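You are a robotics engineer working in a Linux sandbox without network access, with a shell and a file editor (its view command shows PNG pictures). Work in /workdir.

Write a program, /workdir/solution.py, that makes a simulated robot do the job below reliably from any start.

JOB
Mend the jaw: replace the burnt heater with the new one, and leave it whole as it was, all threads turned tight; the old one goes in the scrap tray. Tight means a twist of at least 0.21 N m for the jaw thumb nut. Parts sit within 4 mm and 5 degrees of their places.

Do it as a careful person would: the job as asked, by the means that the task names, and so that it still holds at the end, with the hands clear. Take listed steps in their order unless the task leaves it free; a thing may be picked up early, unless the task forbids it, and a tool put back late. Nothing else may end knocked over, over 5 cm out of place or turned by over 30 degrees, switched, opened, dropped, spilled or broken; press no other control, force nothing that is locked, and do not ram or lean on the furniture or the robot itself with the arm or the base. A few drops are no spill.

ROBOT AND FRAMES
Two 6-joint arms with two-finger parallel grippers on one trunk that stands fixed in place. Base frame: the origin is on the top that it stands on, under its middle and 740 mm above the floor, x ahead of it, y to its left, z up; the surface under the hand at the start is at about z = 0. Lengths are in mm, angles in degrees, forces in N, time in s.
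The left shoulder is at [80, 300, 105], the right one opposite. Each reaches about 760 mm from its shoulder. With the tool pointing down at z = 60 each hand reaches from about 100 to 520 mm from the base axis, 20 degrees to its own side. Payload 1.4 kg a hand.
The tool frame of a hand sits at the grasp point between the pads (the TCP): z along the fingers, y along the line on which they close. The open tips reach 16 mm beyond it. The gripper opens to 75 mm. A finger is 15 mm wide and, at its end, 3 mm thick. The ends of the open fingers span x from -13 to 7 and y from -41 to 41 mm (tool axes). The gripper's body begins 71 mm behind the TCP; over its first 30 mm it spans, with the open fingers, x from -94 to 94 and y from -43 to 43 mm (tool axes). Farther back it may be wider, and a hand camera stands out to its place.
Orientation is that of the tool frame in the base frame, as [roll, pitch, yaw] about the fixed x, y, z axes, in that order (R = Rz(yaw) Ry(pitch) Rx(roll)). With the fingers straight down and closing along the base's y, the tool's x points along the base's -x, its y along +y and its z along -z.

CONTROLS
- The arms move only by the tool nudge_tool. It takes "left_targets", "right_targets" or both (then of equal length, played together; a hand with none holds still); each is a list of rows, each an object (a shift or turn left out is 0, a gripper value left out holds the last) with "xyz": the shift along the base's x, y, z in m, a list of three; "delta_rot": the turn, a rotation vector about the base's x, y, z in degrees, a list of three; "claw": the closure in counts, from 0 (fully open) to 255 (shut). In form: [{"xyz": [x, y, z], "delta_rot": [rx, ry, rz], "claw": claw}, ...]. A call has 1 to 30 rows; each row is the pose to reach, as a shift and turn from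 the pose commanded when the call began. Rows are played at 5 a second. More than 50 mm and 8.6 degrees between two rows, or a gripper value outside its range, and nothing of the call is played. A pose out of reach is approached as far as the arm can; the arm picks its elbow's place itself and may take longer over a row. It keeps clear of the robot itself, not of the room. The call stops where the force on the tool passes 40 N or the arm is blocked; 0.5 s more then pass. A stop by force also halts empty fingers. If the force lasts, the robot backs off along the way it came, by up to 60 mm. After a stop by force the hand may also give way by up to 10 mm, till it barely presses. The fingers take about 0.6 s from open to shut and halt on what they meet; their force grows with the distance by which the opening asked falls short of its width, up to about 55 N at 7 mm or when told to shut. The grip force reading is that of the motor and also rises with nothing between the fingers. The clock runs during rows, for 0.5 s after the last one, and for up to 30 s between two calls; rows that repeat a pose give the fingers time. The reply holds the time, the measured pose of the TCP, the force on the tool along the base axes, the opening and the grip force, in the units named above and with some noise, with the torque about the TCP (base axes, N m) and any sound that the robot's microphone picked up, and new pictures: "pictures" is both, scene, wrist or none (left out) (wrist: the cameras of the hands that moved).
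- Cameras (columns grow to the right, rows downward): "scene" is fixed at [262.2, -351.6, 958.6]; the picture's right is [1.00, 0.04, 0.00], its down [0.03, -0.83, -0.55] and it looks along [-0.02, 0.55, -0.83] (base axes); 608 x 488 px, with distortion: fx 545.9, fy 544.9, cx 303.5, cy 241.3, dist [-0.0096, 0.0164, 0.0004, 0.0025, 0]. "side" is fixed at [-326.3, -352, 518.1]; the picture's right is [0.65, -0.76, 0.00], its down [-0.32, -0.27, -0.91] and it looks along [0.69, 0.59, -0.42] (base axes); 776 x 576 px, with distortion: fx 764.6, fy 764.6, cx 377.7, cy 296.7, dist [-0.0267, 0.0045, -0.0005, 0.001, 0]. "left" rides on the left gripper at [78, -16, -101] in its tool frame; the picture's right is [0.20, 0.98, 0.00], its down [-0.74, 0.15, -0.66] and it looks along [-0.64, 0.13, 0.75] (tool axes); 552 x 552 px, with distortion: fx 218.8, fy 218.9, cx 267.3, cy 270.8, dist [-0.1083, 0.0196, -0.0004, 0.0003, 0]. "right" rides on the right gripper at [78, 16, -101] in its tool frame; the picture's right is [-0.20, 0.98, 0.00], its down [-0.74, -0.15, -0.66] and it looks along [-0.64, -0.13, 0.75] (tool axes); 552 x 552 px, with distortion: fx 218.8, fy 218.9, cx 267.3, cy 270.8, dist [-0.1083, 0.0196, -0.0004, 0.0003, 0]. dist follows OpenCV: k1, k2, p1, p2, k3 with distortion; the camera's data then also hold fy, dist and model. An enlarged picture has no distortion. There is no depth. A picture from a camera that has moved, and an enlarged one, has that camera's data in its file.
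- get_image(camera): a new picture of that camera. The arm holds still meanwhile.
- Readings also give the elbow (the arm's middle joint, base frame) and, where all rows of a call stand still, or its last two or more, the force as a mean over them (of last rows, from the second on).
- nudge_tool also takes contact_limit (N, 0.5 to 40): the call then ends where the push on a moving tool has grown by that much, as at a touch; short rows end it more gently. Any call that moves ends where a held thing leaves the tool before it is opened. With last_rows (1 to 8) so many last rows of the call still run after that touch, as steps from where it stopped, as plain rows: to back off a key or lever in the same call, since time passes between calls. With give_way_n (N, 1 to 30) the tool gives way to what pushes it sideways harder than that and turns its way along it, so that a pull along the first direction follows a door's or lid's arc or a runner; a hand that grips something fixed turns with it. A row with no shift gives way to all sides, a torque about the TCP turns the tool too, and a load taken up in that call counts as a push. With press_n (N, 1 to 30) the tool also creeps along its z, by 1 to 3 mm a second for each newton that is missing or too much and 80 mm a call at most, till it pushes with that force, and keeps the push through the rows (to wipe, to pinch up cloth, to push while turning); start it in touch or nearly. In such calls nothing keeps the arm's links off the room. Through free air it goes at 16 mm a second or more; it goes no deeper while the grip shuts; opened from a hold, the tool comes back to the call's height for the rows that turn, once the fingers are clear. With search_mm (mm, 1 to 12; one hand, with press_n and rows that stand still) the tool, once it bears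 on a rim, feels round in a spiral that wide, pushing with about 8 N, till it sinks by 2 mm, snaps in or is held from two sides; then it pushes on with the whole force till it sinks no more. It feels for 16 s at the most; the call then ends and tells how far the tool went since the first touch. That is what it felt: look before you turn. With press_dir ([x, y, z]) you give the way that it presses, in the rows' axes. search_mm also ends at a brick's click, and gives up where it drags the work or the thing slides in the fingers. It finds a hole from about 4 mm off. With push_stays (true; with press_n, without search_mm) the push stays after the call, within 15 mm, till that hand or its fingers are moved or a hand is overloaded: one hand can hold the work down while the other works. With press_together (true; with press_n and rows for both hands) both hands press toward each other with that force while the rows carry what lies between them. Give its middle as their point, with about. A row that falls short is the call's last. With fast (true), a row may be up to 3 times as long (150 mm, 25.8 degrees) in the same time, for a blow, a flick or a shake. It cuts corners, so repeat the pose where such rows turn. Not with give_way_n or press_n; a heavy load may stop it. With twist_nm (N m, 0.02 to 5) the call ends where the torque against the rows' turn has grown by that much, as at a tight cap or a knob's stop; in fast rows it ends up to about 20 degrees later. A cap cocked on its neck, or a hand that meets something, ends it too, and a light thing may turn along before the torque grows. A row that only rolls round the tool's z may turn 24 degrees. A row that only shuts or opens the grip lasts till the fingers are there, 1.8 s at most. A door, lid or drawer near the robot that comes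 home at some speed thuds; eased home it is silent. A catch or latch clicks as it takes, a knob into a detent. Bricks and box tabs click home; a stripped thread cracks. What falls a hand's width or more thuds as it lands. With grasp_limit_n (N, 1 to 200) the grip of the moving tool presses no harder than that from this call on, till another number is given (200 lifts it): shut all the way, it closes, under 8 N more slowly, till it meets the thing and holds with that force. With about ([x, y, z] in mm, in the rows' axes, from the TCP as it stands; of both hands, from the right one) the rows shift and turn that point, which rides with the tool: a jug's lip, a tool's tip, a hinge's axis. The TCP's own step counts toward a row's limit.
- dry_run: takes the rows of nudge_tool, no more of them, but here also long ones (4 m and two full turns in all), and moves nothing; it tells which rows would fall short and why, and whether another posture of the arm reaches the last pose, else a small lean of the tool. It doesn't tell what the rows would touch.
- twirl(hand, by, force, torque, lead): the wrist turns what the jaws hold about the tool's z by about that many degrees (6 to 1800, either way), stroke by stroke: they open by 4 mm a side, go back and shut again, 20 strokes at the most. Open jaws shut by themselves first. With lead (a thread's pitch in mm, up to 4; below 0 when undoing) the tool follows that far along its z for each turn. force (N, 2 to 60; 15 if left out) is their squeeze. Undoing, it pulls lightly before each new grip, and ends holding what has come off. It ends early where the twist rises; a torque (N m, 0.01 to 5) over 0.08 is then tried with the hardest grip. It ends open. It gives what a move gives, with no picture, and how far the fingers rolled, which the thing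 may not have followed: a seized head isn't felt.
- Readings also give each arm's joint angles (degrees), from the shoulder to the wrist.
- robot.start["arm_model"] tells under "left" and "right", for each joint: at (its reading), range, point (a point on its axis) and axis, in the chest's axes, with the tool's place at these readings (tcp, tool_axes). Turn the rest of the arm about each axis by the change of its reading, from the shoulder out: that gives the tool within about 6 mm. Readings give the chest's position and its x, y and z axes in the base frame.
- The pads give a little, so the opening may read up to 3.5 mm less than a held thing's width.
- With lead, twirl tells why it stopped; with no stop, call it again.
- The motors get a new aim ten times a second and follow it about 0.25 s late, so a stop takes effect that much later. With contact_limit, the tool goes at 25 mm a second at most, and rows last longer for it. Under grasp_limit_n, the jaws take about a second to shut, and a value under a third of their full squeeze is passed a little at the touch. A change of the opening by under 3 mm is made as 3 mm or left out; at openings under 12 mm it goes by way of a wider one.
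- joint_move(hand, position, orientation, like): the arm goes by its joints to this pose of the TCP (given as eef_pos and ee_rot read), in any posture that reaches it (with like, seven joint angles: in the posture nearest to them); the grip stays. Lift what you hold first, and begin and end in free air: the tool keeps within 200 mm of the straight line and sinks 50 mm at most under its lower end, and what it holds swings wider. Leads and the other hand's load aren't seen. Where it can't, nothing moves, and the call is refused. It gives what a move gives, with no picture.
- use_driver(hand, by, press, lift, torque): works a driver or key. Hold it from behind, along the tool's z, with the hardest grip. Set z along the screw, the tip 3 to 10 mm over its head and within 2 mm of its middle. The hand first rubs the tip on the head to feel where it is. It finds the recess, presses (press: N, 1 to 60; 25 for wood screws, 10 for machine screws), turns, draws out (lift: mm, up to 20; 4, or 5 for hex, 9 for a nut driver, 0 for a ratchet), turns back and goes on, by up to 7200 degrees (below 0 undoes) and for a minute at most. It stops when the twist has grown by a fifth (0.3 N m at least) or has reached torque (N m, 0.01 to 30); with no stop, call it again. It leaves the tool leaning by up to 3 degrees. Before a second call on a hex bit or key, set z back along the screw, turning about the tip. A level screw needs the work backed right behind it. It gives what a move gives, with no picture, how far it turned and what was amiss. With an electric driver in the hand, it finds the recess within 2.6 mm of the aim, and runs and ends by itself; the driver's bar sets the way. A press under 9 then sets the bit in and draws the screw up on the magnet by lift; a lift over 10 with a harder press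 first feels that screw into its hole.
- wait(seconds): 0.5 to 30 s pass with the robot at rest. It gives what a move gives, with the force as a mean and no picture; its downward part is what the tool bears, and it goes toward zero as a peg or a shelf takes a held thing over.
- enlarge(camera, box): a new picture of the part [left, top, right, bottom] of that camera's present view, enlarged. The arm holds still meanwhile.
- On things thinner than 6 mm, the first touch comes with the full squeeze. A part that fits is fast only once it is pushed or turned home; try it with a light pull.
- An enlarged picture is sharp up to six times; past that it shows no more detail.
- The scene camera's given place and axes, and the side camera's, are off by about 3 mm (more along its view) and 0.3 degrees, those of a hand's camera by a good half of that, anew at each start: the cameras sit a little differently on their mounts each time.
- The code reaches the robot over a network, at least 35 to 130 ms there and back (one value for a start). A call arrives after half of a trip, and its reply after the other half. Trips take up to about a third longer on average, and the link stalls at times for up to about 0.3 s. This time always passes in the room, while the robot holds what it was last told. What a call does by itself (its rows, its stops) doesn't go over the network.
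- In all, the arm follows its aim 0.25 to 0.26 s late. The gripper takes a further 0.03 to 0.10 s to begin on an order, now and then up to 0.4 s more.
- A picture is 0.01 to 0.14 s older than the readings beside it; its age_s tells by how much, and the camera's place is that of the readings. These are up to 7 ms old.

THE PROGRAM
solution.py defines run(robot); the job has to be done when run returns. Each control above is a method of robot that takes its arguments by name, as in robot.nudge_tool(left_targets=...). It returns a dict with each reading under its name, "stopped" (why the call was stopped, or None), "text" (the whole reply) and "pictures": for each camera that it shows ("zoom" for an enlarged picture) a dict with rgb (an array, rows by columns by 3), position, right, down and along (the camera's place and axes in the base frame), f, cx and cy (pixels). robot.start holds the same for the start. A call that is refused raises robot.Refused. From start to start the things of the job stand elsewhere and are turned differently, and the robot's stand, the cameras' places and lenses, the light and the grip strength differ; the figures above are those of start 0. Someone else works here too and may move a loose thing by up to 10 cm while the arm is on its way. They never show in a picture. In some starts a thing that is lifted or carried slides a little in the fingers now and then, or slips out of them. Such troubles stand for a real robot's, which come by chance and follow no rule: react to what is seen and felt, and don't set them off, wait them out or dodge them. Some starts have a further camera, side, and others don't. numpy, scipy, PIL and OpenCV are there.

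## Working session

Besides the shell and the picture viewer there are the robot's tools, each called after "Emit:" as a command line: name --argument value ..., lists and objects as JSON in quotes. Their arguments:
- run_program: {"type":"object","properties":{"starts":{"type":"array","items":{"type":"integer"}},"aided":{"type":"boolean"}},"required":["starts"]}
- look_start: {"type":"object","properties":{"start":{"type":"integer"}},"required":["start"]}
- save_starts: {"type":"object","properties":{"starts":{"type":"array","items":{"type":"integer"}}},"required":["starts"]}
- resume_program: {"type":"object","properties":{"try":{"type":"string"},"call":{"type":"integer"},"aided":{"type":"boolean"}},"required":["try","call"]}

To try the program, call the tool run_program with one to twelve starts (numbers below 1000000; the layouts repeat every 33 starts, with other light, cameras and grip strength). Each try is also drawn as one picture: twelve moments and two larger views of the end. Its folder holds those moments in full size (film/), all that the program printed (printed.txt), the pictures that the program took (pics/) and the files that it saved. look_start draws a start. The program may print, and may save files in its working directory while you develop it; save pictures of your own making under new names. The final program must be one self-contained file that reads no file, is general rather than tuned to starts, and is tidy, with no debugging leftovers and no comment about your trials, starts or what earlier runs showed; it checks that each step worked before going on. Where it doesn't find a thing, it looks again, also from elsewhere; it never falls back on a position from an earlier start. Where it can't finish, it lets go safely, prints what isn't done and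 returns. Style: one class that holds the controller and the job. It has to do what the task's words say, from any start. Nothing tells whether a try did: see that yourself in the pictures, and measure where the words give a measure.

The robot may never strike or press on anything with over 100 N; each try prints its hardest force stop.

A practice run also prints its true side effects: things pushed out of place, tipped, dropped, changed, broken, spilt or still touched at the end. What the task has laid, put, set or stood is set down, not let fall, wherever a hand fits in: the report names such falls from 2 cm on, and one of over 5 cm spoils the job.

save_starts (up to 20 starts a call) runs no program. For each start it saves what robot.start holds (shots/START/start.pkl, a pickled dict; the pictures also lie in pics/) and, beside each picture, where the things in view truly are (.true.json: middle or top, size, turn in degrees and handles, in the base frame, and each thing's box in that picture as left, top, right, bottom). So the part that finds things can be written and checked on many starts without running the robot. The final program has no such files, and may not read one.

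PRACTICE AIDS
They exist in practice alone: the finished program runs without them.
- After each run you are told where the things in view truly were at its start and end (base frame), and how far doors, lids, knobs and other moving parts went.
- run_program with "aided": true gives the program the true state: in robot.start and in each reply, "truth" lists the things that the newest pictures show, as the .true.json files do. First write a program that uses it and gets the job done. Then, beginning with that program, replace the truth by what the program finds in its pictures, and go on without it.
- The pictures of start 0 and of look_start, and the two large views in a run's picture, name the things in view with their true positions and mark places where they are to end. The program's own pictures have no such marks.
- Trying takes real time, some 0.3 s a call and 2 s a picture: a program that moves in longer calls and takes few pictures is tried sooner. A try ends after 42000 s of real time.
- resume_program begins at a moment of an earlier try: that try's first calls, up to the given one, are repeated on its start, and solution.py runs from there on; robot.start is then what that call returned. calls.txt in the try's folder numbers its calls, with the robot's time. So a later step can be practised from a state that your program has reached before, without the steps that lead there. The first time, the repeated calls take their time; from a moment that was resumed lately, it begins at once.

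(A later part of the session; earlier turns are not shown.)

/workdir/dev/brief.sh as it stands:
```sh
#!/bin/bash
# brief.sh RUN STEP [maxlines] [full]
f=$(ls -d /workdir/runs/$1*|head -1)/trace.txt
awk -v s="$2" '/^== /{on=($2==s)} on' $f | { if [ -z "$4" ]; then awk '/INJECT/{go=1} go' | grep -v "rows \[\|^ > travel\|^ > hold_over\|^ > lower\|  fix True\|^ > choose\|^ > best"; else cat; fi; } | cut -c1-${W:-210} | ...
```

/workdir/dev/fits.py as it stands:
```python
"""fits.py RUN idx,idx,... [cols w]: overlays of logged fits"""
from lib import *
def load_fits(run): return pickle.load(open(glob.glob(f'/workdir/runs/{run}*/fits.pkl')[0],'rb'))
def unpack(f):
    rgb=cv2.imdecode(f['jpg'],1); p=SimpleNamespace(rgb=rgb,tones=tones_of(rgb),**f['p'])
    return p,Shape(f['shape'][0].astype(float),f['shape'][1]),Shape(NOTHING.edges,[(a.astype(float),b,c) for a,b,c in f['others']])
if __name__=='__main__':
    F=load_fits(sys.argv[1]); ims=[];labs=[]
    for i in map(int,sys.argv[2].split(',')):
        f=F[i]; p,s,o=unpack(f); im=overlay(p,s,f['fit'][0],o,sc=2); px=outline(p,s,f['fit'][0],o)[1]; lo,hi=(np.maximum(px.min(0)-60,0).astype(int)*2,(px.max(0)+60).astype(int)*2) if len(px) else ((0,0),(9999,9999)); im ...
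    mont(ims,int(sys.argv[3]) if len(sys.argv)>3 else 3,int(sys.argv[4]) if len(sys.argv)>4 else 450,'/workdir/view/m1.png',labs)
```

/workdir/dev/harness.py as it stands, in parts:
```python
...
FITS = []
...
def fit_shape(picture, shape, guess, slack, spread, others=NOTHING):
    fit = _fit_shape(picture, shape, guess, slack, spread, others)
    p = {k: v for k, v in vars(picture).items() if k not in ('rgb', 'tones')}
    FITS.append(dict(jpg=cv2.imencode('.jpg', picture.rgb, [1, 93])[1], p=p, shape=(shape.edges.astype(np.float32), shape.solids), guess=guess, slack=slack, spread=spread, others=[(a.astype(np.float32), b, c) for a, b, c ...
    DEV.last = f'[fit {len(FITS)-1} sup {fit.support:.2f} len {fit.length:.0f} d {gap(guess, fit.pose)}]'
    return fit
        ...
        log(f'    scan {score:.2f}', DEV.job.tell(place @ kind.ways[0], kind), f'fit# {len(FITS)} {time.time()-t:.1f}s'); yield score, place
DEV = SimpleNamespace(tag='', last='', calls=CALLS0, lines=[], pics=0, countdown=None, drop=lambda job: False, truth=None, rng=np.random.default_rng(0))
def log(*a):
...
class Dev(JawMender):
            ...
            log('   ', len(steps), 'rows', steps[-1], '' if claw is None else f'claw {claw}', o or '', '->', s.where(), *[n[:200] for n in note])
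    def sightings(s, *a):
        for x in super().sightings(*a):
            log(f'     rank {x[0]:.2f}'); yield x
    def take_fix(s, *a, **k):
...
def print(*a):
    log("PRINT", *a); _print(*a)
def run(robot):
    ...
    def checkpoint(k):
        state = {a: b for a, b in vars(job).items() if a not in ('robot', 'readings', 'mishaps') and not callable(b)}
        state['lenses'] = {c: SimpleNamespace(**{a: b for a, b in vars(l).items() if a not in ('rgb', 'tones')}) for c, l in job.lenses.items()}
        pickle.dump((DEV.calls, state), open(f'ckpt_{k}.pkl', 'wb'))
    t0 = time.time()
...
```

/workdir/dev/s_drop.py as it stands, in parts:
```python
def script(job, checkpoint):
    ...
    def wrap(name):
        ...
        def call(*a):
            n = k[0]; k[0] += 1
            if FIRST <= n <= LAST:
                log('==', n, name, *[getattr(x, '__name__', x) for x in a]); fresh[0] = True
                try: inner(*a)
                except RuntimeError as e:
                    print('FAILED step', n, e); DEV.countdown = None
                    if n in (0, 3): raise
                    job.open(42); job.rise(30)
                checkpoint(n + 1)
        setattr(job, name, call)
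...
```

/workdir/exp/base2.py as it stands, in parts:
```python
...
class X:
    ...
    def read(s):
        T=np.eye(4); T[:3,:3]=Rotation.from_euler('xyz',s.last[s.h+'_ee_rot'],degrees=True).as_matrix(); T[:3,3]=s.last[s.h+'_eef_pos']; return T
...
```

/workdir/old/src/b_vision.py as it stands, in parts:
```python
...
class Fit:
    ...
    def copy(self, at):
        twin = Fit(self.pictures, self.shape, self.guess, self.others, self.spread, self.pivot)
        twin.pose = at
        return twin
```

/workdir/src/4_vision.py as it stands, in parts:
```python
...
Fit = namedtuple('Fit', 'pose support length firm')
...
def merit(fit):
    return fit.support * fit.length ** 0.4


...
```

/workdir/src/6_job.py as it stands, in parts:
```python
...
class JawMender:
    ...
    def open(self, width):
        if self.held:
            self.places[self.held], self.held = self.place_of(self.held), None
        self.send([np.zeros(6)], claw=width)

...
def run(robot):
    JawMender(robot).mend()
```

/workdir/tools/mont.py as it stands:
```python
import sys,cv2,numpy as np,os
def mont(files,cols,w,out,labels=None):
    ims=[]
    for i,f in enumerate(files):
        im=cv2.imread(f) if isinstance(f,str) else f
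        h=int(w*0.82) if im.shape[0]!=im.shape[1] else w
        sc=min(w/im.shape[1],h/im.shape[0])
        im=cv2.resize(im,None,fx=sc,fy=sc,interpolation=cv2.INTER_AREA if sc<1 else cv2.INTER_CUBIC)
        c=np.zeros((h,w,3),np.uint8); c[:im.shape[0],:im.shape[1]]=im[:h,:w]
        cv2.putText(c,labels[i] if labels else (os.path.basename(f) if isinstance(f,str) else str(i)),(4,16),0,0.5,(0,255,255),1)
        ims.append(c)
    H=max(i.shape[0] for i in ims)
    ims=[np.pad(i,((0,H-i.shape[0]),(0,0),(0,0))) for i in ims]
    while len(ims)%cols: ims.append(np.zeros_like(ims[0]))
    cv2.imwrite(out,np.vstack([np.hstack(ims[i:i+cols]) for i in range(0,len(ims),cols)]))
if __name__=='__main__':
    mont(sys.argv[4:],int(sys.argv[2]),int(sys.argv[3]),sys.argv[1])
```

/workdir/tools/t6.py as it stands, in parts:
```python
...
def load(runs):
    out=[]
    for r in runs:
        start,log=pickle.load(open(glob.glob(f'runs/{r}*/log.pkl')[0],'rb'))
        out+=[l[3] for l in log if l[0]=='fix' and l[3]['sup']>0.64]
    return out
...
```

```bash
cd /workdir && W=250 dev/brief.sh 031_start7 5 70
```

```text
INJECT new heater 9 of 42
    way z [58 58 58 58 58 55 55 76 76 76 76 76 76 76 76 76 78 78 84 84 84]
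PRINT the new heater slipped from the fingers
 > recover new heater
 > seek new heater
 > find new heater 320
    way z [159 159 159 159 159 159 159]
   picture right 485
    scan 0.97 J[213.   5.  14.] yaw -9 slant 0 fit# 314 0.9s
     cand True fit 315 sup 0.58 len 265 like 1.00 shows 0.96 J[210.   6.  14.] yaw -15 slant 5
     rank 0.57
 < found J[210.   6.  14.] yaw -15 slant 5
 > fetch new heater
 > pick new heater
 < grasp [-46.   0.   9.   0. 180.   0.] lean 0.0 0.6s
    way z [161 161 161 161 161 161 161  57]
  measure new heater False [fit 316 sup 0.16 len 278 d [-6.03  2.45  0.01  0.02  0.01  2.11]] like 0.36 shows 1.00 J [183.16  13.34  12.05   0.34  -4.82 -15.07] 
PRINT the new heater is not where it was
 > recover new heater
 > seek new heater
 > find new heater 320
    way z [159 159 159 159 159 159 159 159]
   picture right 500
    scan 0.86 J[177. 143.   7.] yaw -165 slant 0 fit# 318 1.2s
    scan 0.80 J[ 129. -138.   21.] yaw 105 slant 0 fit# 320 2.7s
     cand False fit 323 sup 0.69 len 13 like 1.00 shows 0.02 J[ 133. -155.    7.] yaw -79 slant 0
    scan 0.80 J[135. 135.   7.] yaw -171 slant 0 fit# 324 4.5s
    scan 0.73 J[ 129. -112.   21.] yaw -81 slant 0 fit# 326 5.9s
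    scan 0.84 J[189. 181.   7.] yaw -129 slant 0 fit# 330 7.7s
    scan 0.63 J[149. -78.  20.] yaw -99 slant 0 fit# 332 9.1s
   picture scene 513
    scan 1.00 J[ 149. -145.   20.] yaw -57 slant 0 fit# 336 0.6s
    scan 0.98 J[ 110. -165.   21.] yaw -75 slant 0 fit# 340 2.8s
    scan 0.84 J[ 201. -133.    7.] yaw -51 slant 0 fit# 344 4.1s
    scan 0.90 J[ 149. -176.   21.] yaw 165 slant 6 fit# 346 5.4s
    scan 0.87 J[199. 147.   7.] yaw 15 slant 0 fit# 350 6.6s
    scan 0.84 J[ 215. -153.    7.] yaw 117 slant 0 fit# 352 7.5s
   picture side 520
    scan 0.93 J[ 137. -124.   21.] yaw 105 slant 0 fit# 354 0.8s
    scan 0.70 J[ 125. -100.   21.] yaw -69 slant 0 fit# 358 2.6s
    scan 0.71 J[ 91. -66.  20.] yaw -15 slant 0 fit# 362 4.4s
    scan 0.71 J[  98. -113.   20.] yaw 33 slant 0 fit# 366 6.0s
    scan 0.73 J[193. 141.   7.] yaw 15 slant 0 fit# 370 7.5s
    scan 0.74 J[140. 143.   7.] yaw 9 slant 0 fit# 372 8.6s
    way z [159 159 159 159 159 159 159 159 159]
   picture right 531
    scan 0.79 J[196. 144.   7.] yaw 15 slant 0 fit# 375 0.6s
    scan 0.69 J[130. -77.  20.] yaw -117 slant 0 fit# 377 2.1s
    scan 0.70 J[ 113. -115.   20.] yaw -99 slant 0 fit# 381 3.7s
     cand False fit 382 sup 0.50 len 248 like 0.60 shows 0.77 J[ 101. -123.   21.] yaw 87 slant 7
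    scan 0.74 J[ 107. -141.   20.] yaw 75 slant 0 fit# 385 5.6s
     cand True fit 386 sup 0.53 len 213 like 1.00 shows 0.63 J[ 100. -159.   21.] yaw -92 slant 4
     rank 0.35
    scan 0.62 J[171. -67.  20.] yaw -159 slant 0 fit# 389 7.2s
    scan 0.67 J[ 82. -89.  20.] yaw 3 slant 0 fit# 393 9.1s
   picture scene 544
    scan 1.00 J[ 150. -144.   20.] yaw -51 slant 0 fit# 397 0.8s
    scan 0.98 J[ 110. -165.   21.] yaw -75 slant 0 fit# 401 2.5s
    scan 0.89 J[ 143. -181.   21.] yaw 165 slant 0 fit# 405 3.9s
    scan 0.76 J[ 183. -122.    7.] yaw -57 slant 0 fit# 409 5.2s
    scan 0.82 J[173. 163.   7.] yaw -147 slant 0 fit# 411 6.4s
    scan 0.76 J[135. 141.   7.] yaw -171 slant 0 fit# 413 7.1s
   picture side 551
    scan 0.99 J[ 138. -124.   21.] yaw 99 slant 0 fit# 415 1.0s
    scan 0.71 J[ 125. -100.   21.] yaw -69 slant 0 fit# 419 3.5s
    scan 0.65 J[145. -45.  20.] yaw -117 slant 6 fit# 423 5.3s
    scan 0.68 J[ 85. -66.  20.] yaw -15 slant 0 fit# 427 6.8s
    scan 0.74 J[193. 141.   7.] yaw 15 slant 0 fit# 431 9.3s
    scan 0.74 J[140. 143.   7.] yaw 9 slant 0 fit# 433 10.4s
    way z [160 160 160 160 160 160 160 160 160 160 160 160 160 160 159]
```

```bash
cd /workdir/dev && python3 fits.py 031_start7 315,316 2 600 && cd .. && python3 - <<'E'
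import cv2,glob,numpy as np
a=cv2.imread('view/m1.png')
fs=['runs/031_start7/pics/'+f for f in ('485_right.png','500_right.png','513_scene.png')]
import os
print([os.path.exists(f) for f in fs], sorted(os.listdir('runs/031_start7/pics'),key=lambda f:int(f.split('_')[0]) if f[0].isdigit() else 0)[560:580])
E
```

```text
Traceback (most recent call last):
  File "/workdir/dev/fits.py", line 8, in <module>
    F=load_fits(sys.argv[1]); ims=[];labs=[]
  File "/workdir/dev/fits.py", line 3, in load_fits
    def load_fits(run): return pickle.load(open(glob.glob(f'/workdir/runs/{run}*/fits.pkl')[0],'rb'))
                               ~~~~~~~~~~~^^^^^^^^^^^^^^^^^^^^^^^^^^^^^^^^^^^^^^^^^^^^^^^^^^^^^^^^^^^
EOFError: Ran out of input
```

View /workdir/view/m1.png

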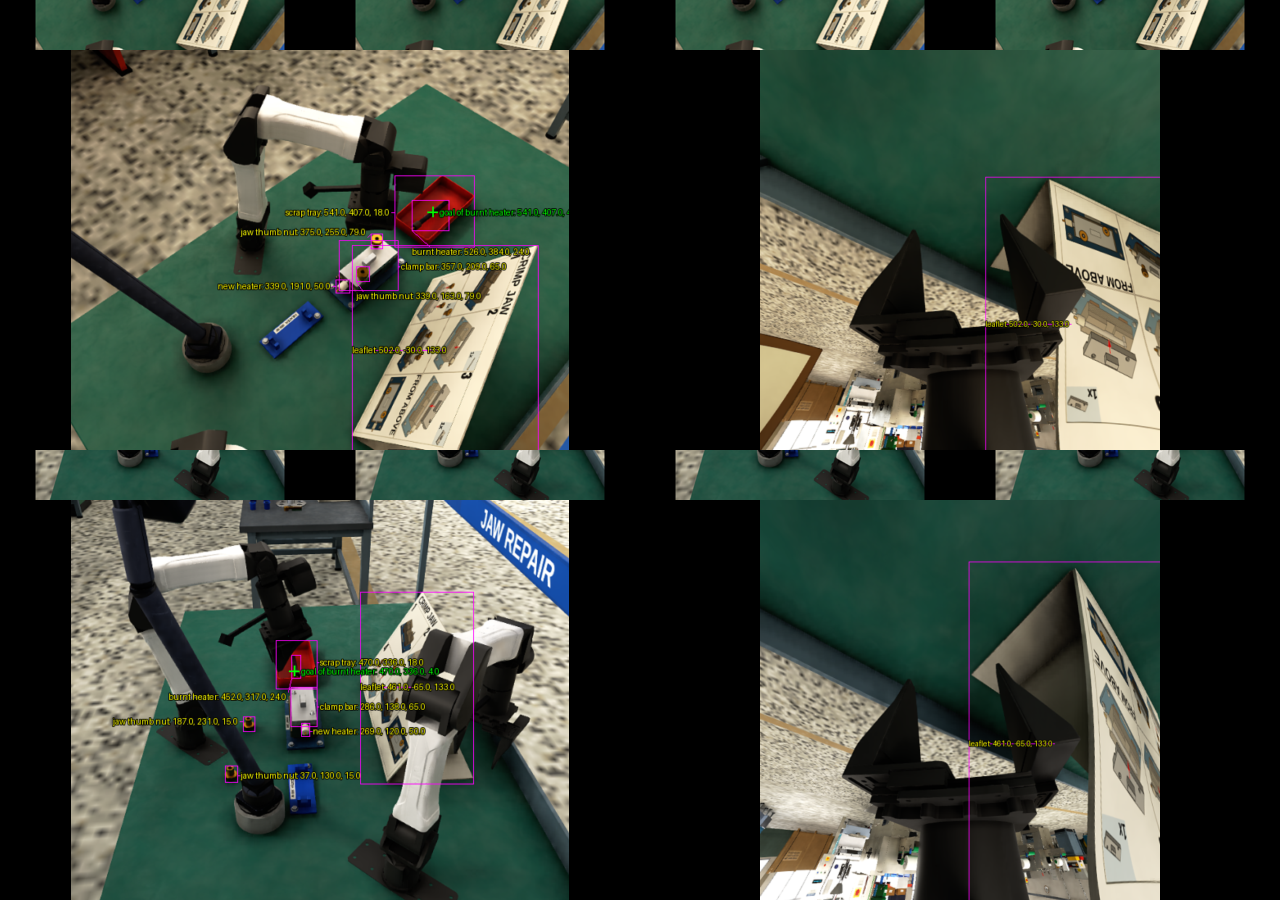

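```bash
cd /workdir && cat > dev/pics.py <<'E'
"""pics.py RUN n,n,... [cols w]: montage of the program's pictures with the numbers nearest to these"""
from lib import *
import os
d=glob.glob(f'/workdir/runs/{sys.argv[1]}*/pics')[0]
fs={int(f.split('_')[0]):f for f in os.listdir(d) if f.endswith('.png')}
ims=[];labs=[]
for n in map(int,sys.argv[2].split(',')):
    k=min(fs,key=lambda k:abs(k-n)); ims.append(cv2.imread(f'{d}/{fs[k]}')[:,:,::-1].copy()); labs.append(fs[k])
mont(ims,int(sys.argv[3]) if len(sys.argv)>3 else 3,int(sys.argv[4]) if len(sys.argv)>4 else 450,'/workdir/view/m1.png',labs)
E
cat dev/lib.py | head -40; ls runs/031_start7/pics | grep -v json | grep -v zoom | sort -n | head -40 | tr '\n' ' '
```

```text
import sys,pickle,json,glob,os,time
sys.path.insert(0,'/workdir/tools')
from mont import mont
for f in sorted(glob.glob('/workdir/src/[1-9]_*.py')): exec(compile(open(f).read(),f,'exec'))
np.set_printoptions(precision=2,suppress=True,linewidth=200)
def load_pic(png):
    d=json.load(open(png[:-4]+'.json')); d['rgb']=cv2.imread(png)[:,:,::-1].copy(); return picture_of(d,camera_of(d))
def overlay(p,shape,T,others=NOTHING,sc=1,im=None,col=(255,0,255)):
    if im is None: im=cv2.resize(p.rgb[:,:,::-1],None,fx=sc,fy=sc,interpolation=cv2.INTER_CUBIC)
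    for u in outline(p,shape,T,others)[1]: cv2.circle(im,tuple(((u+0.5)*sc-0.5).round().astype(int)),2 if sc==2 else 1 if sc>2 else 0,col,-1)
    return im
def truth(s):
    T={}
    for f in glob.glob(f'/workdir/shots/{s}/pics/*.true.json'):
        for t in json.load(open(f))['things']:
            if 'centre' in t: T[t['name']]=pose((*t['centre'][:2],0),(0,0,t['yaw']))
    return T
STARTS=[s for s in sorted(map(int,os.listdir('/workdir/shots'))) if os.path.exists(f'/workdir/shots/{s}/start.pkl')]
def start_of(s): return pickle.load(open(f'/workdir/shots/{s}/start.pkl','rb'))
class Refused(Exception): pass
import __main__; __main__.Refused=Refused
000_left.png 000_right.png 000_scene.png 000_side.png 002_scene.png 013_right.png 014_scene.png 019_side.png 031_right.png 041_scene.png 046_side.png 058_right.png 066_scene.png 071_side.png 082_right.png 085_scene.png 227_right.png 359_right.png 373_scene.png 404_right.png 470_right.png 533_right.png 548_right.png 562_scene.png 569_side.png 580_right.png 593_scene.png 600_side.png 612_right.png 625_scene.png 632_side.png 650_right.png 663_scene.png 670_side.png 682_right.png 695_scene.png 702_side.png 713_right.png 726_scene.png 733_side.png 
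```

```bash
cd /workdir/dev && sed -i 's/\[:,:,::-1\].copy()); labs/); labs/' pics.py && python3 pics.py 031_start7 533,535,545,548,562,569 3 430
```

```text
(no output)
```

View /workdir/view/m1.png

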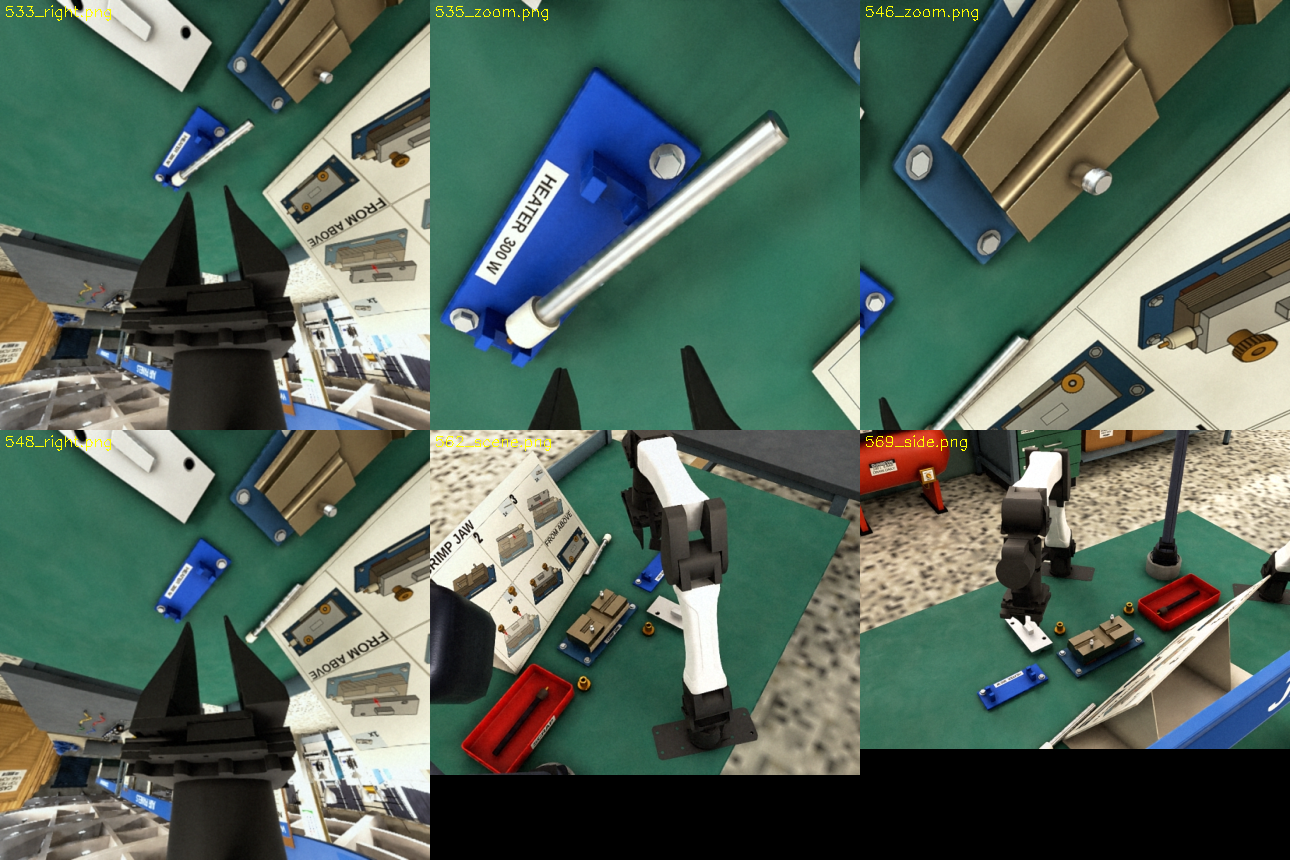

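```bash
cd /workdir && W=250 dev/brief.sh 031_start3 1 75; ls runs/031_start6/pics | grep -v json | grep -v zoom | sort -n | sed -n 14,30p | tr '\n' ' '; echo;  ls runs/031_start12/pics | grep -v json | grep -v zoom | sort -n | sed -n 14,60p | tr '\n' ' '
```

```text
INJECT first nut 13 of 30
    way z [110 110 110 101 101 101 101 101  86  66  56  47  47  47  47]
PRINT the first nut slipped from the fingers
 > recover first nut
 > seek first nut
 > find first nut 320
    way z [159 159 159 159 159 159 159 159 159 159 159]
   picture right 249
    TRUTH ew heater [238. -13.  26.] y90 t90; clamp bar [-8.  3. 65.] y-0 t0; thumb nut [-53. -16.  79.] y-0 t0; thumb nut [ 99. -19.  16.] y121 t97; nt heater [17.  3. 50.] y101 t90; crap tray [-278.   -6.   18.] y2 t0;
    scan 0.89 J[112. -19.  16.] yaw 75 slant 0 fit# 165 0.4s
    scan 0.62 J[ 95. -31.  22.] yaw 147 slant 0 fit# 182 4.2s
    scan 0.76 J[-77.  18.  22.] yaw 45 slant 0 fit# 216 13.7s
     cand False fit 232 sup 0.87 len 13 like 1.00 shows 0.02 J[-74.  41.  18.] yaw 94 slant 72
    scan 0.46 J[132.  68.  16.] yaw -177 slant 0 fit# 250 18.3s
     cand False fit 266 sup 0.57 len 63 like 1.00 shows 0.14 J[142.  86.  12.] yaw -5 slant 72
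    scan 0.44 J[-49.  -5.  79.] yaw 111 slant 0 fit# 267 21.8s
    scan 0.36 J[123.  48.  16.] yaw 147 slant 0 fit# 301 26.3s
     cand False fit 317 sup 0.73 len 23 like 1.00 shows 0.04 J[136.  74.  16.] yaw 151 slant 0
   picture scene 262
    TRUTH ew heater [238. -13.  26.] y90 t90; clamp bar [-8.  3. 65.] y-0 t0; thumb nut [-53. -16.  79.] y-0 t0; thumb nut [ 99. -19.  16.] y121 t97; nt heater [17.  3. 50.] y101 t90; crap tray [-278.   -6.   18.] y2 t0;
    scan 0.80 J[112. -19.  16.] yaw 165 slant 0 fit# 318 0.4s
    scan 0.74 J[-83. -73.  16.] yaw 93 slant 0 fit# 335 4.5s
     cand False fit 351 sup 0.86 len 5 like 1.00 shows 0.01 J[-84. -69.  12.] yaw 88 slant 73
    scan 0.68 J[-55. -33.  54.] yaw 93 slant 0 fit# 352 7.1s
     cand False fit 368 sup 0.85 len 7 like 1.00 shows 0.02 J[-61. -39.  50.] yaw 87 slant 73
    scan 0.50 J[121.   0.  16.] yaw -171 slant 0 fit# 386 10.7s
    scan 0.51 J[-35.  -8.  79.] yaw 111 slant 0 fit# 403 13.8s
    scan 0.43 J[   7. -141.   16.] yaw -177 slant 0 fit# 437 18.1s
   picture side 269
    TRUTH ew heater [238. -13.  26.] y90 t90; clamp bar [-8.  3. 65.] y-0 t0; thumb nut [-53. -16.  79.] y-0 t0; thumb nut [ 99. -19.  16.] y121 t97; nt heater [17.  3. 50.] y101 t90; crap tray [-278.   -6.   18.] y2 t0;
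    scan 0.82 J[101. -25.  16.] yaw 93 slant 0 fit# 454 0.8s
    scan 0.72 J[-60. -16.  79.] yaw 51 slant 0 fit# 471 3.9s
    scan 0.52 J[118. -36.  16.] yaw 69 slant 0 fit# 505 10.6s
    scan 0.70 J[-111.   23.   16.] yaw -177 slant 0 fit# 522 14.7s
     cand False fit 538 sup 0.59 len 44 like 1.00 shows 0.18 J[-113.   24.   16.] yaw -176 slant 0
    scan 0.46 J[118. -14.  16.] yaw -171 slant 0 fit# 539 18.0s
    scan 0.57 J[-72.   1.  65.] yaw 93 slant 0 fit# 556 21.8s
     cand False fit 572 sup 0.91 len 43 like 1.00 shows 0.20 J[-69.  -7.  63.] yaw 94 slant 3
    way z [160 160 160 160 160 160 160 159]
   picture right 280
    TRUTH ew heater [238. -13.  26.] y90 t90; clamp bar [-8.  3. 65.] y-0 t0; thumb nut [-53. -16.  79.] y-0 t0; thumb nut [ 99. -19.  16.] y121 t97; nt heater [17.  3. 50.] y101 t90; crap tray [-278.   -6.   18.] y2 t0;
    scan 0.86 J[112. -19.  16.] yaw 75 slant 0 fit# 591 0.7s
    scan 0.70 J[-72.  -5.  65.] yaw -177 slant 0 fit# 608 4.4s
     cand False fit 624 sup 0.83 len 32 like 0.00 shows 0.12 J[-55.  -1.  60.] yaw 65 slant 71
    scan 0.69 J[-94.  12.  22.] yaw 63 slant 0 fit# 642 8.2s
    scan 0.50 J[101. -36.  16.] yaw 111 slant 0 fit# 676 10.7s
    scan 0.71 J[-114.   20.   16.] yaw 93 slant 0 fit# 693 14.8s
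    scan 0.55 J[-32. -28.  79.] yaw 51 slant 0 fit# 710 17.6s
     cand False fit 743 sup 0.60 len 44 like 1.00 shows 0.24 J[-21. -30.  12.] yaw 90 slant 73
   picture scene 293
    TRUTH ew heater [238. -13.  26.] y90 t90; clamp bar [-8.  3. 65.] y-0 t0; thumb nut [-53. -16.  79.] y-0 t0; thumb nut [ 99. -19.  16.] y121 t97; nt heater [17.  3. 50.] y101 t90; crap tray [-278.   -6.   18.] y2 t0;
    scan 0.80 J[112. -19.  16.] yaw 165 slant 0 fit# 744 0.9s
    scan 0.74 J[-83. -73.  16.] yaw 93 slant 0 fit# 761 5.8s
     cand False fit 777 sup 0.54 len 20 like 1.00 shows 0.08 J[-88. -72.  12.] yaw 161 slant 73
    scan 0.68 J[-55. -33.  54.] yaw -177 slant 0 fit# 778 9.2s
     cand False fit 794 sup 0.83 len 7 like 1.00 shows 0.02 J[-64. -39.  50.] yaw -104 slant 73
    scan 0.50 J[123.  -3.  16.] yaw 153 slant 0 fit# 812 12.8s
    scan 0.49 J[-35.  -8.  79.] yaw 111 slant 0 fit# 829 17.8s
    scan 0.42 J[  38. -161.   16.] yaw 93 slant 0 fit# 863 23.0s
     cand False fit 879 sup 0.75 len 22 like 1.00 shows 0.07 J[  29. -182.   12.] yaw 67 slant 73
   picture side 300
    TRUTH ew heater [238. -13.  26.] y90 t90; clamp bar [-8.  3. 65.] y-0 t0; thumb nut [-53. -16.  79.] y-0 t0; thumb nut [ 99. -19.  16.] y121 t97; nt heater [17.  3. 50.] y101 t90; crap tray [-278.   -6.   18.] y2 t0;
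    scan 0.81 J[101. -25.  16.] yaw 93 slant 0 fit# 880 0.6s
    scan 0.51 J[118. -36.  16.] yaw 69 slant 0 fit# 897 4.0s
    scan 0.45 J[118. -14.  16.] yaw 129 slant 0 fit# 914 9.3s
    scan 0.31 J[101.  -2.  16.] yaw 147 slant 0 fit# 931 12.7s
    scan 0.30 J[ 89. -42.  22.] yaw 81 slant 0 fit# 948 16.3s
    scan 0.27 J[109. -56.  16.] yaw 69 slant 0 fit# 982 22.2s
    way z [159 159 159 159 159 159 159 159 159 159 159 159 159 159]
   picture right 311
    TRUTH ew heater [238. -13.  26.] y90 t90; clamp bar [-8.  3. 65.] y-0 t0; thumb nut [-53. -16.  79.] y-0 t0; thumb nut [ 99. -19.  16.] y121 t97; nt heater [17.  3. 50.] y101 t90; crap tray [-278.   -6.   18.] y2 t0;
    scan 0.87 J[109. -22.  16.] yaw 165 slant 0 fit# 1000 0.3s
    scan 0.49 J[89. -8. 69.] yaw 147 slant 0 fit# 1017 4.2s
     cand True fit 1033 sup 0.57 len 138 like 0.70 shows 0.68 J[ 68. -22.  62.] yaw 1 slant 74
     rank 0.24
063_left.png 073_scene.png 078_side.png 085_left.png 095_scene.png 100_side.png 246_left.png 260_scene.png 269_left.png 283_scene.png 292_left.png 306_scene.png 313_side.png 326_left.png 340_scene.png 347_side.png 360_left.png 
056_side.png 067_right.png 068_scene.png 073_side.png 235_right.png 249_scene.png 256_side.png 392_right.png 428_right.png 492_right.png 529_right.png 547_right.png 561_scene.png 568_side.png 653_right.png 667_scene.png 674_side.png 1134_right.png 1147_scene.png 1154_side.png 1224_right.png 1237_scene.png 1267_right.png 1561_right.png 
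```

```bash
cd /workdir/dev && ls ../runs/031_start3/pics | grep -v json | grep -v zoom | sort -n | sed -n 14,22p | tr '\n' ' '; python3 - <<'E'
from lib import *
def pic(run,n):
    d=glob.glob(f'/workdir/runs/{run}/pics')[0]
    fs={int(f.split('_')[0]):f for f in os.listdir(d) if f.endswith('.png')}
    k=min(fs,key=lambda k:abs(k-n)); return cv2.imread(f'{d}/{fs[k]}'),run[4:]+' '+fs[k]
d='/workdir/runs/031_start3/pics'
n=sorted(int(f.split('_')[0]) for f in os.listdir(d) if f.endswith('_right.png') and int(f.split('_')[0])>200)[0]
items=[pic('031_start3',n),pic('031_start3',n+2),pic('031_start6',246),pic('031_start6',248),pic('031_start6',260),pic('031_start6',269),pic('031_start12',547),pic('031_start12',653),pic('031_start12',667),pic('031_start12',764),pic('031_start12',887),pic('031_start12',1147)]
mont([i for i,_ in items],4,400,'/workdir/view/m1.png',[l for _,l in items])
E
```

```text
067_side.png 078_right.png 081_scene.png 086_side.png 097_right.png 107_scene.png 112_side.png 123_right.png 133_scene.png 
```

View /workdir/view/m1.png

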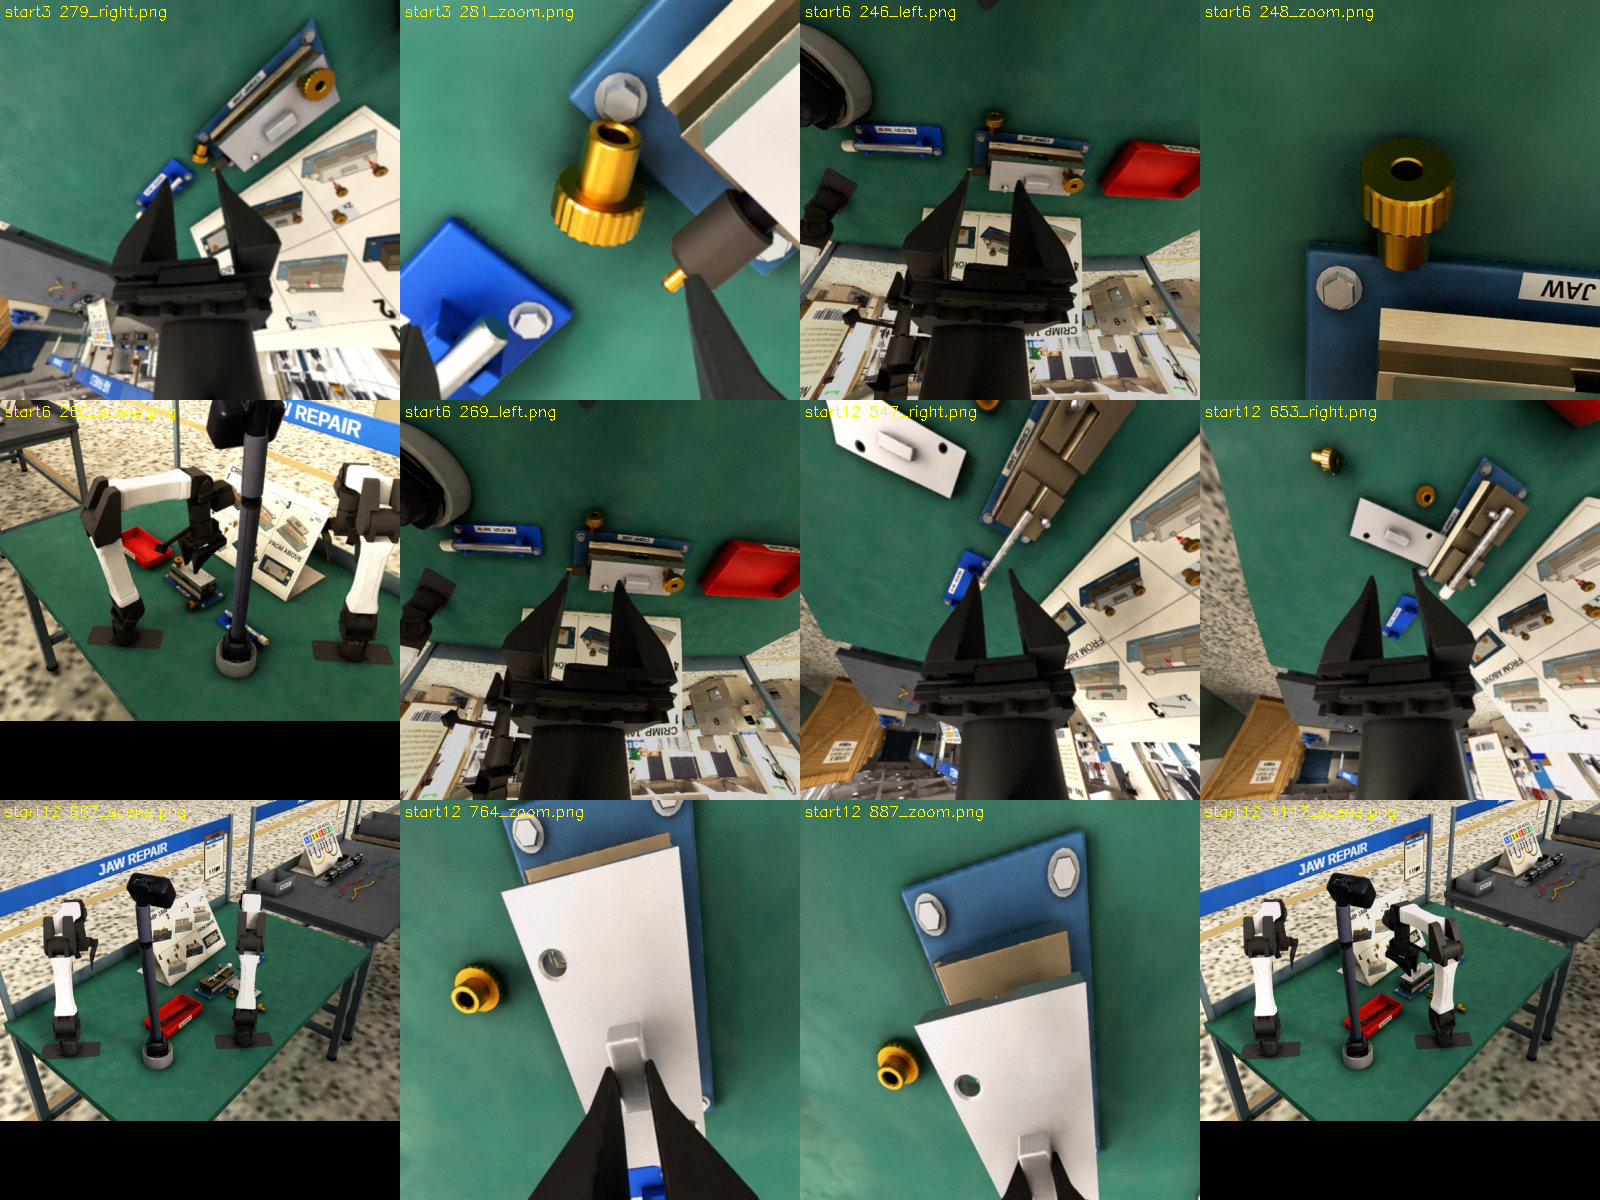

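```bash
cd /workdir/dev && ls ../runs/031_start12/pics | grep -v json | sort -n | awk -F_ '$1>=575 && $1<=655' | tr '\n' ' '; python3 pics.py 031_start12 578,584,590,596,602,608,614,620,626,632,640,648 4 400
```

```text
575_zoom.png 578_zoom.png 589_zoom.png 591_zoom.png 593_zoom.png 599_zoom.png 601_zoom.png 603_zoom.png 608_zoom.png 610_zoom.png 613_zoom.png 615_zoom.png 620_zoom.png 622_zoom.png 628_zoom.png 630_zoom.png 635_zoom.png 639_zoom.png 651_zoom.png 653_right.png 655_zoom.png 
```

View /workdir/view/m1.png

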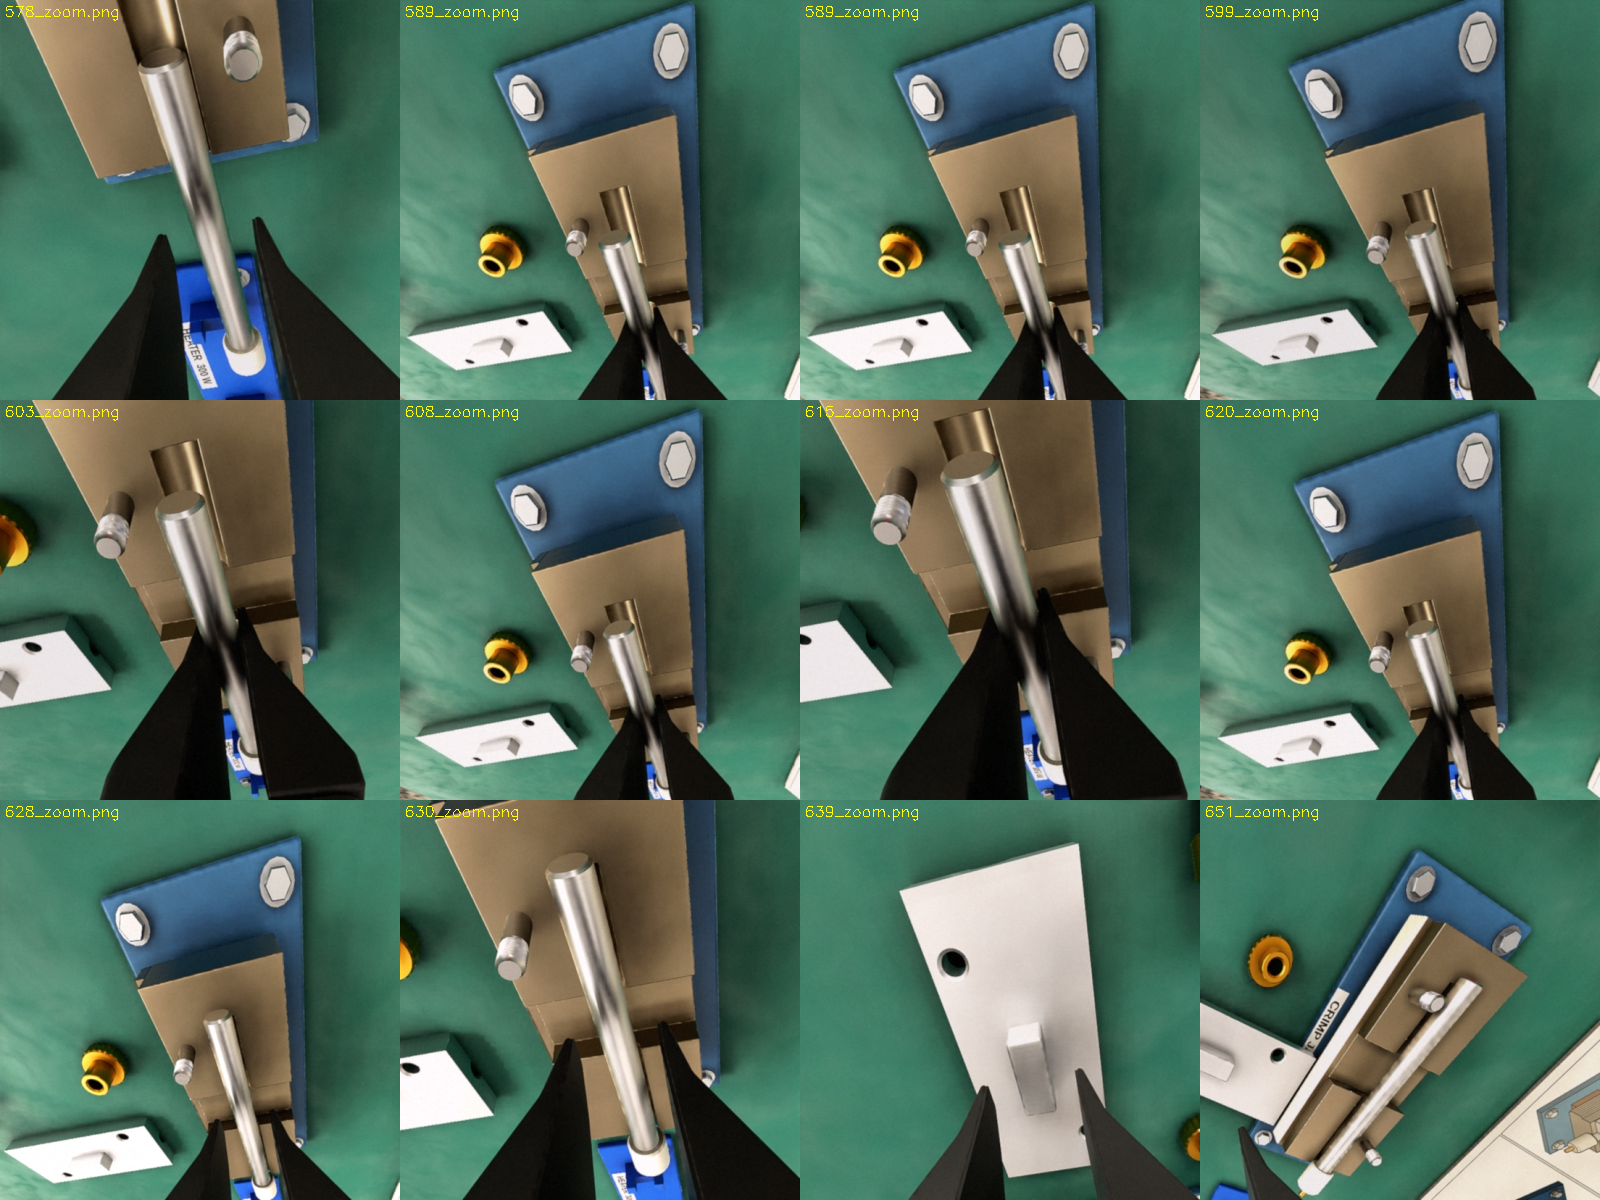

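```bash
cd /workdir && ls -la runs/031_start*/fits.pkl; grep -h "slipped" runs/02[0-7]_start*/printed.txt runs/01*_start*/printed.txt 2>/dev/null | sort | uniq -c; for d in runs/0[12]*_start*; do if ! grep -q INJECT $d/trace.txt 2>/dev/null && grep -q slipped $d/printed.txt 2>/dev/null; then echo -n "${d#runs/}: "; grep slipped $d/printed.txt | sed 's/the //; s/ slipped.*//' | tr '\n' ','; echo; fi; done; cat dev/t_grasp.py; ls dev
```

```text
-rw-r--r-- 1 agent agent  136887285 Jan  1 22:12 runs/031_start21/fits.pkl
-rw-r--r-- 1 agent agent  171981195 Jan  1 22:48 runs/031_start27/fits.pkl
-rw-r--r-- 1 agent agent 1532430709 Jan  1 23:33 runs/031_start3/fits.pkl
-rw-r--r-- 1 agent agent  273954677 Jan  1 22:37 runs/031_start36/fits.pkl
-rw-r--r-- 1 agent agent  844453569 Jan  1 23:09 runs/031_start39/fits.pkl
-rw-r--r-- 1 agent agent  308322843 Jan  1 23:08 runs/031_start7/fits.pkl
     65 the bar slipped from the fingers
      3 the burnt heater slipped from the fingers
      7 the first nut slipped from the fingers
      3 the new heater slipped from the fingers
      7 the second nut slipped from the fingers
026_start34: first nut,
027_start27: second nut,
027_start30: second nut,
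027_start31: bar,
027_start36: second nut,first nut,
027_start38: bar,
from lib import *
def job_of(run,k):
    calls,st=pickle.load(open(glob.glob(f'/workdir/runs/{run}*/ckpt_{k}.pkl')[0],'rb'))
    j=JawMender.__new__(JawMender); vars(j).update(st); j.places["robot"]=np.eye(4); j.tries=0; j.dice=np.random.default_rng(0)
    angles=inverse(j.arm,j.reading)[0]; full=np.zeros(7); full[j.arm.used]=angles
    j.readings={f'{j.hand}_joint angles':full,f'{j.hand}_gripper_width':34}
    return j
if __name__=='__main__':
    j=job_of('025_start2',4)
    jaw=j.places['jaw']
    j.places['bar']=jaw@pose((-4.54,4.28,54.94),(-10.86,-2.54,-24.58))
    for c,g in BAR_GRIP.grasps:
        T=j.places['bar']@g
        body=placed(union(hand_shape(34),CAMERA),T)
        print(round(c,1),'slant',round(slant(-T[:3,2])),'margin',round(j.aim(T)[1]),round(j.aim(raised(T,30))[1]),{n:round(clearance(body,placed(KINDS[n].shape,P),15)) for n,P in j.places.items() if n!='bar'}, j.awkwardness('bar',T))
brief.sh
e1.py
e10.py
e11.py
e12.py
e13.py
e14.py
e15.py
e16.py
e2.py
e3.py
e4.py
e5.py
e6.py
e7.py
e8.py
e9.py
ed.py
fits.py
harness.py
heights.py
lib.py
pics.py
s_all.py
s_drop.py
s_dry.py
s_loop.py
s_mount.py
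s_noise.py
s_nut1.py
s_rollrule.py
s_tight.py
s_wait.py
stats.py
t1.py
t2.py
t3.py
t_dry.py
t_dry2.py
t_feas.py
t_grasp.py
t_grasp2.py
t_heater.py
t_home.py
t_leaf.py
t_mem.py
t_mem2.py
t_n2.py
t_n3.py
t_nut.py
t_opt.py
t_p2.py
t_prior.py
t_rest.py
t_scan.py
t_scan2.py
t_scan3.py
t_scan4.py
t_tray.py
t_v.py
t_way.py
```

```bash
cd /workdir && python3 - <<'E'
s=open('dev/harness.py').read()
old=s[s.index("    p = {k: v for k, v in vars(picture)"):s.index("    DEV.last = f'[fit {len(FITS)-1}")]
new='''    if DEV.pic[0] is not picture:
        DEV.pic = picture, cv2.imencode('.jpg', picture.rgb, [1, 93])[1], {k: v for k, v in vars(picture).items() if k not in ('rgb', 'tones')}
    if DEV.oth[0] is not others:
        DEV.oth = others, [(a.astype(np.float32), b, c) for a, b, c in others.solids]
    if DEV.tag == 'find' and FITS and FITS[-1]['jpg'] is DEV.pic[1]:
        if merit(fit) > merit(Fit(*FITS[-1]['fit'])): FITS.pop()
        else: return fit
    FITS.append(dict(jpg=DEV.pic[1], p=DEV.pic[2], shape=(shape.edges.astype(np.float32), shape.solids), guess=guess, slack=slack, spread=spread, others=DEV.oth[1], fit=tuple(fit), tag=DEV.tag))
'''
s=s.replace(old,new).replace("DEV = SimpleNamespace(tag=''","DEV = SimpleNamespace(pic=(None,), oth=(None,), tag=''")
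s=s.replace("""    def sightings(s, *a):
        for x""","""    def sightings(s, *a):
        DEV.tag = 'find'
        for x""")
s=s.replace("""                checkpoint(n + 1)""","""                checkpoint(n + 1)""")
s=s.replace("""        pickle.dump((DEV.calls, state), open(f'ckpt_{k}.pkl', 'wb'))""","""        pickle.dump((DEV.calls, state), open(f'ckpt_{k}.pkl', 'wb')); open('trace.txt', 'w').write('\\n'.join(DEV.lines))""")
open('dev/harness.py','w').write(s)
E
cd dev && python3 - <<'E'
from lib import *
F=pickle.load(open('/workdir/runs/031_start3/fits.pkl','rb'))
keep={i:F[i] for i in (165,182,318,454,591,1000)}
pickle.dump(keep,open('/workdir/dev/nut_plate3.pkl','wb'))
for i,f in keep.items(): print(i,f['tag'],f['guess'][:3,3],f['spread'],[round(F[k]['fit'][1],2) for k in range(i,i+17)])
E
rm /workdir/runs/031_start3/fits.pkl /workdir/runs/031_start7/fits.pkl
```

```text
165 fix [ 425.99 -239.      0.  ] (22, 22, np.float64(1.2545202069944972), np.float64(0.4636300517486243), np.float64(0.4636300517486243), 12) [0.23, 0.16, 0.13, 0.26, 0.18, 0.18, 0.18, 0.22, 0.21, 0.21, 0.19, 0.18, 0.2, 0.18, 0.23, 0.27, 0.22]
182 fix [ 405.99 -235.      6.  ] (22, 22, np.float64(2.0045202069944974), np.float64(6.463630051748624), np.float64(6.463630051748624), 12) [0.26, 0.21, 0.21, 0.2, 0.21, 0.32, 0.2, 0.18, 0.22, 0.15, 0.48, 0.36, 0.44, 0.27, 0.19, 0.17, 0.21]
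318 fix [ 425.99 -239.      0.  ] (22, 22, np.float64(1.0), np.float64(0.4), np.float64(0.4), 12) [0.27, 0.24, 0.25, 0.26, 0.28, 0.27, 0.23, 0.27, 0.36, 0.23, 0.28, 0.26, 0.31, 0.3, 0.28, 0.31, 0.22]
454 fix [ 413.99 -235.      0.  ] (22, 22, np.float64(1.0), np.float64(0.4), np.float64(0.4), 12) [0.28, 0.23, 0.22, 0.25, 0.24, 0.2, 0.24, 0.33, 0.23, 0.27, 0.24, 0.26, 0.3, 0.3, 0.31, 0.27, 0.2]
591 fix [ 425.99 -239.      0.  ] (22, 22, np.float64(1.248368100242371), np.float64(0.46209202506059277), np.float64(0.46209202506059277), 12) [0.15, 0.19, 0.15, 0.15, 0.17, 0.16, 0.17, 0.16, 0.21, 0.21, 0.17, 0.19, 0.18, 0.11, 0.3, 0.28, 0.15]
1000 fix [ 421.99 -239.      0.  ] (22, 22, np.float64(1.2227640923532925), np.float64(0.45569102308832315), np.float64(0.45569102308832315), 12) [0.19, 0.2, 0.21, 0.2, 0.19, 0.27, 0.2, 0.2, 0.27, 0.19, 0.15, 0.38, 0.41, 0.34, 0.14, 0.2, 0.21]
```

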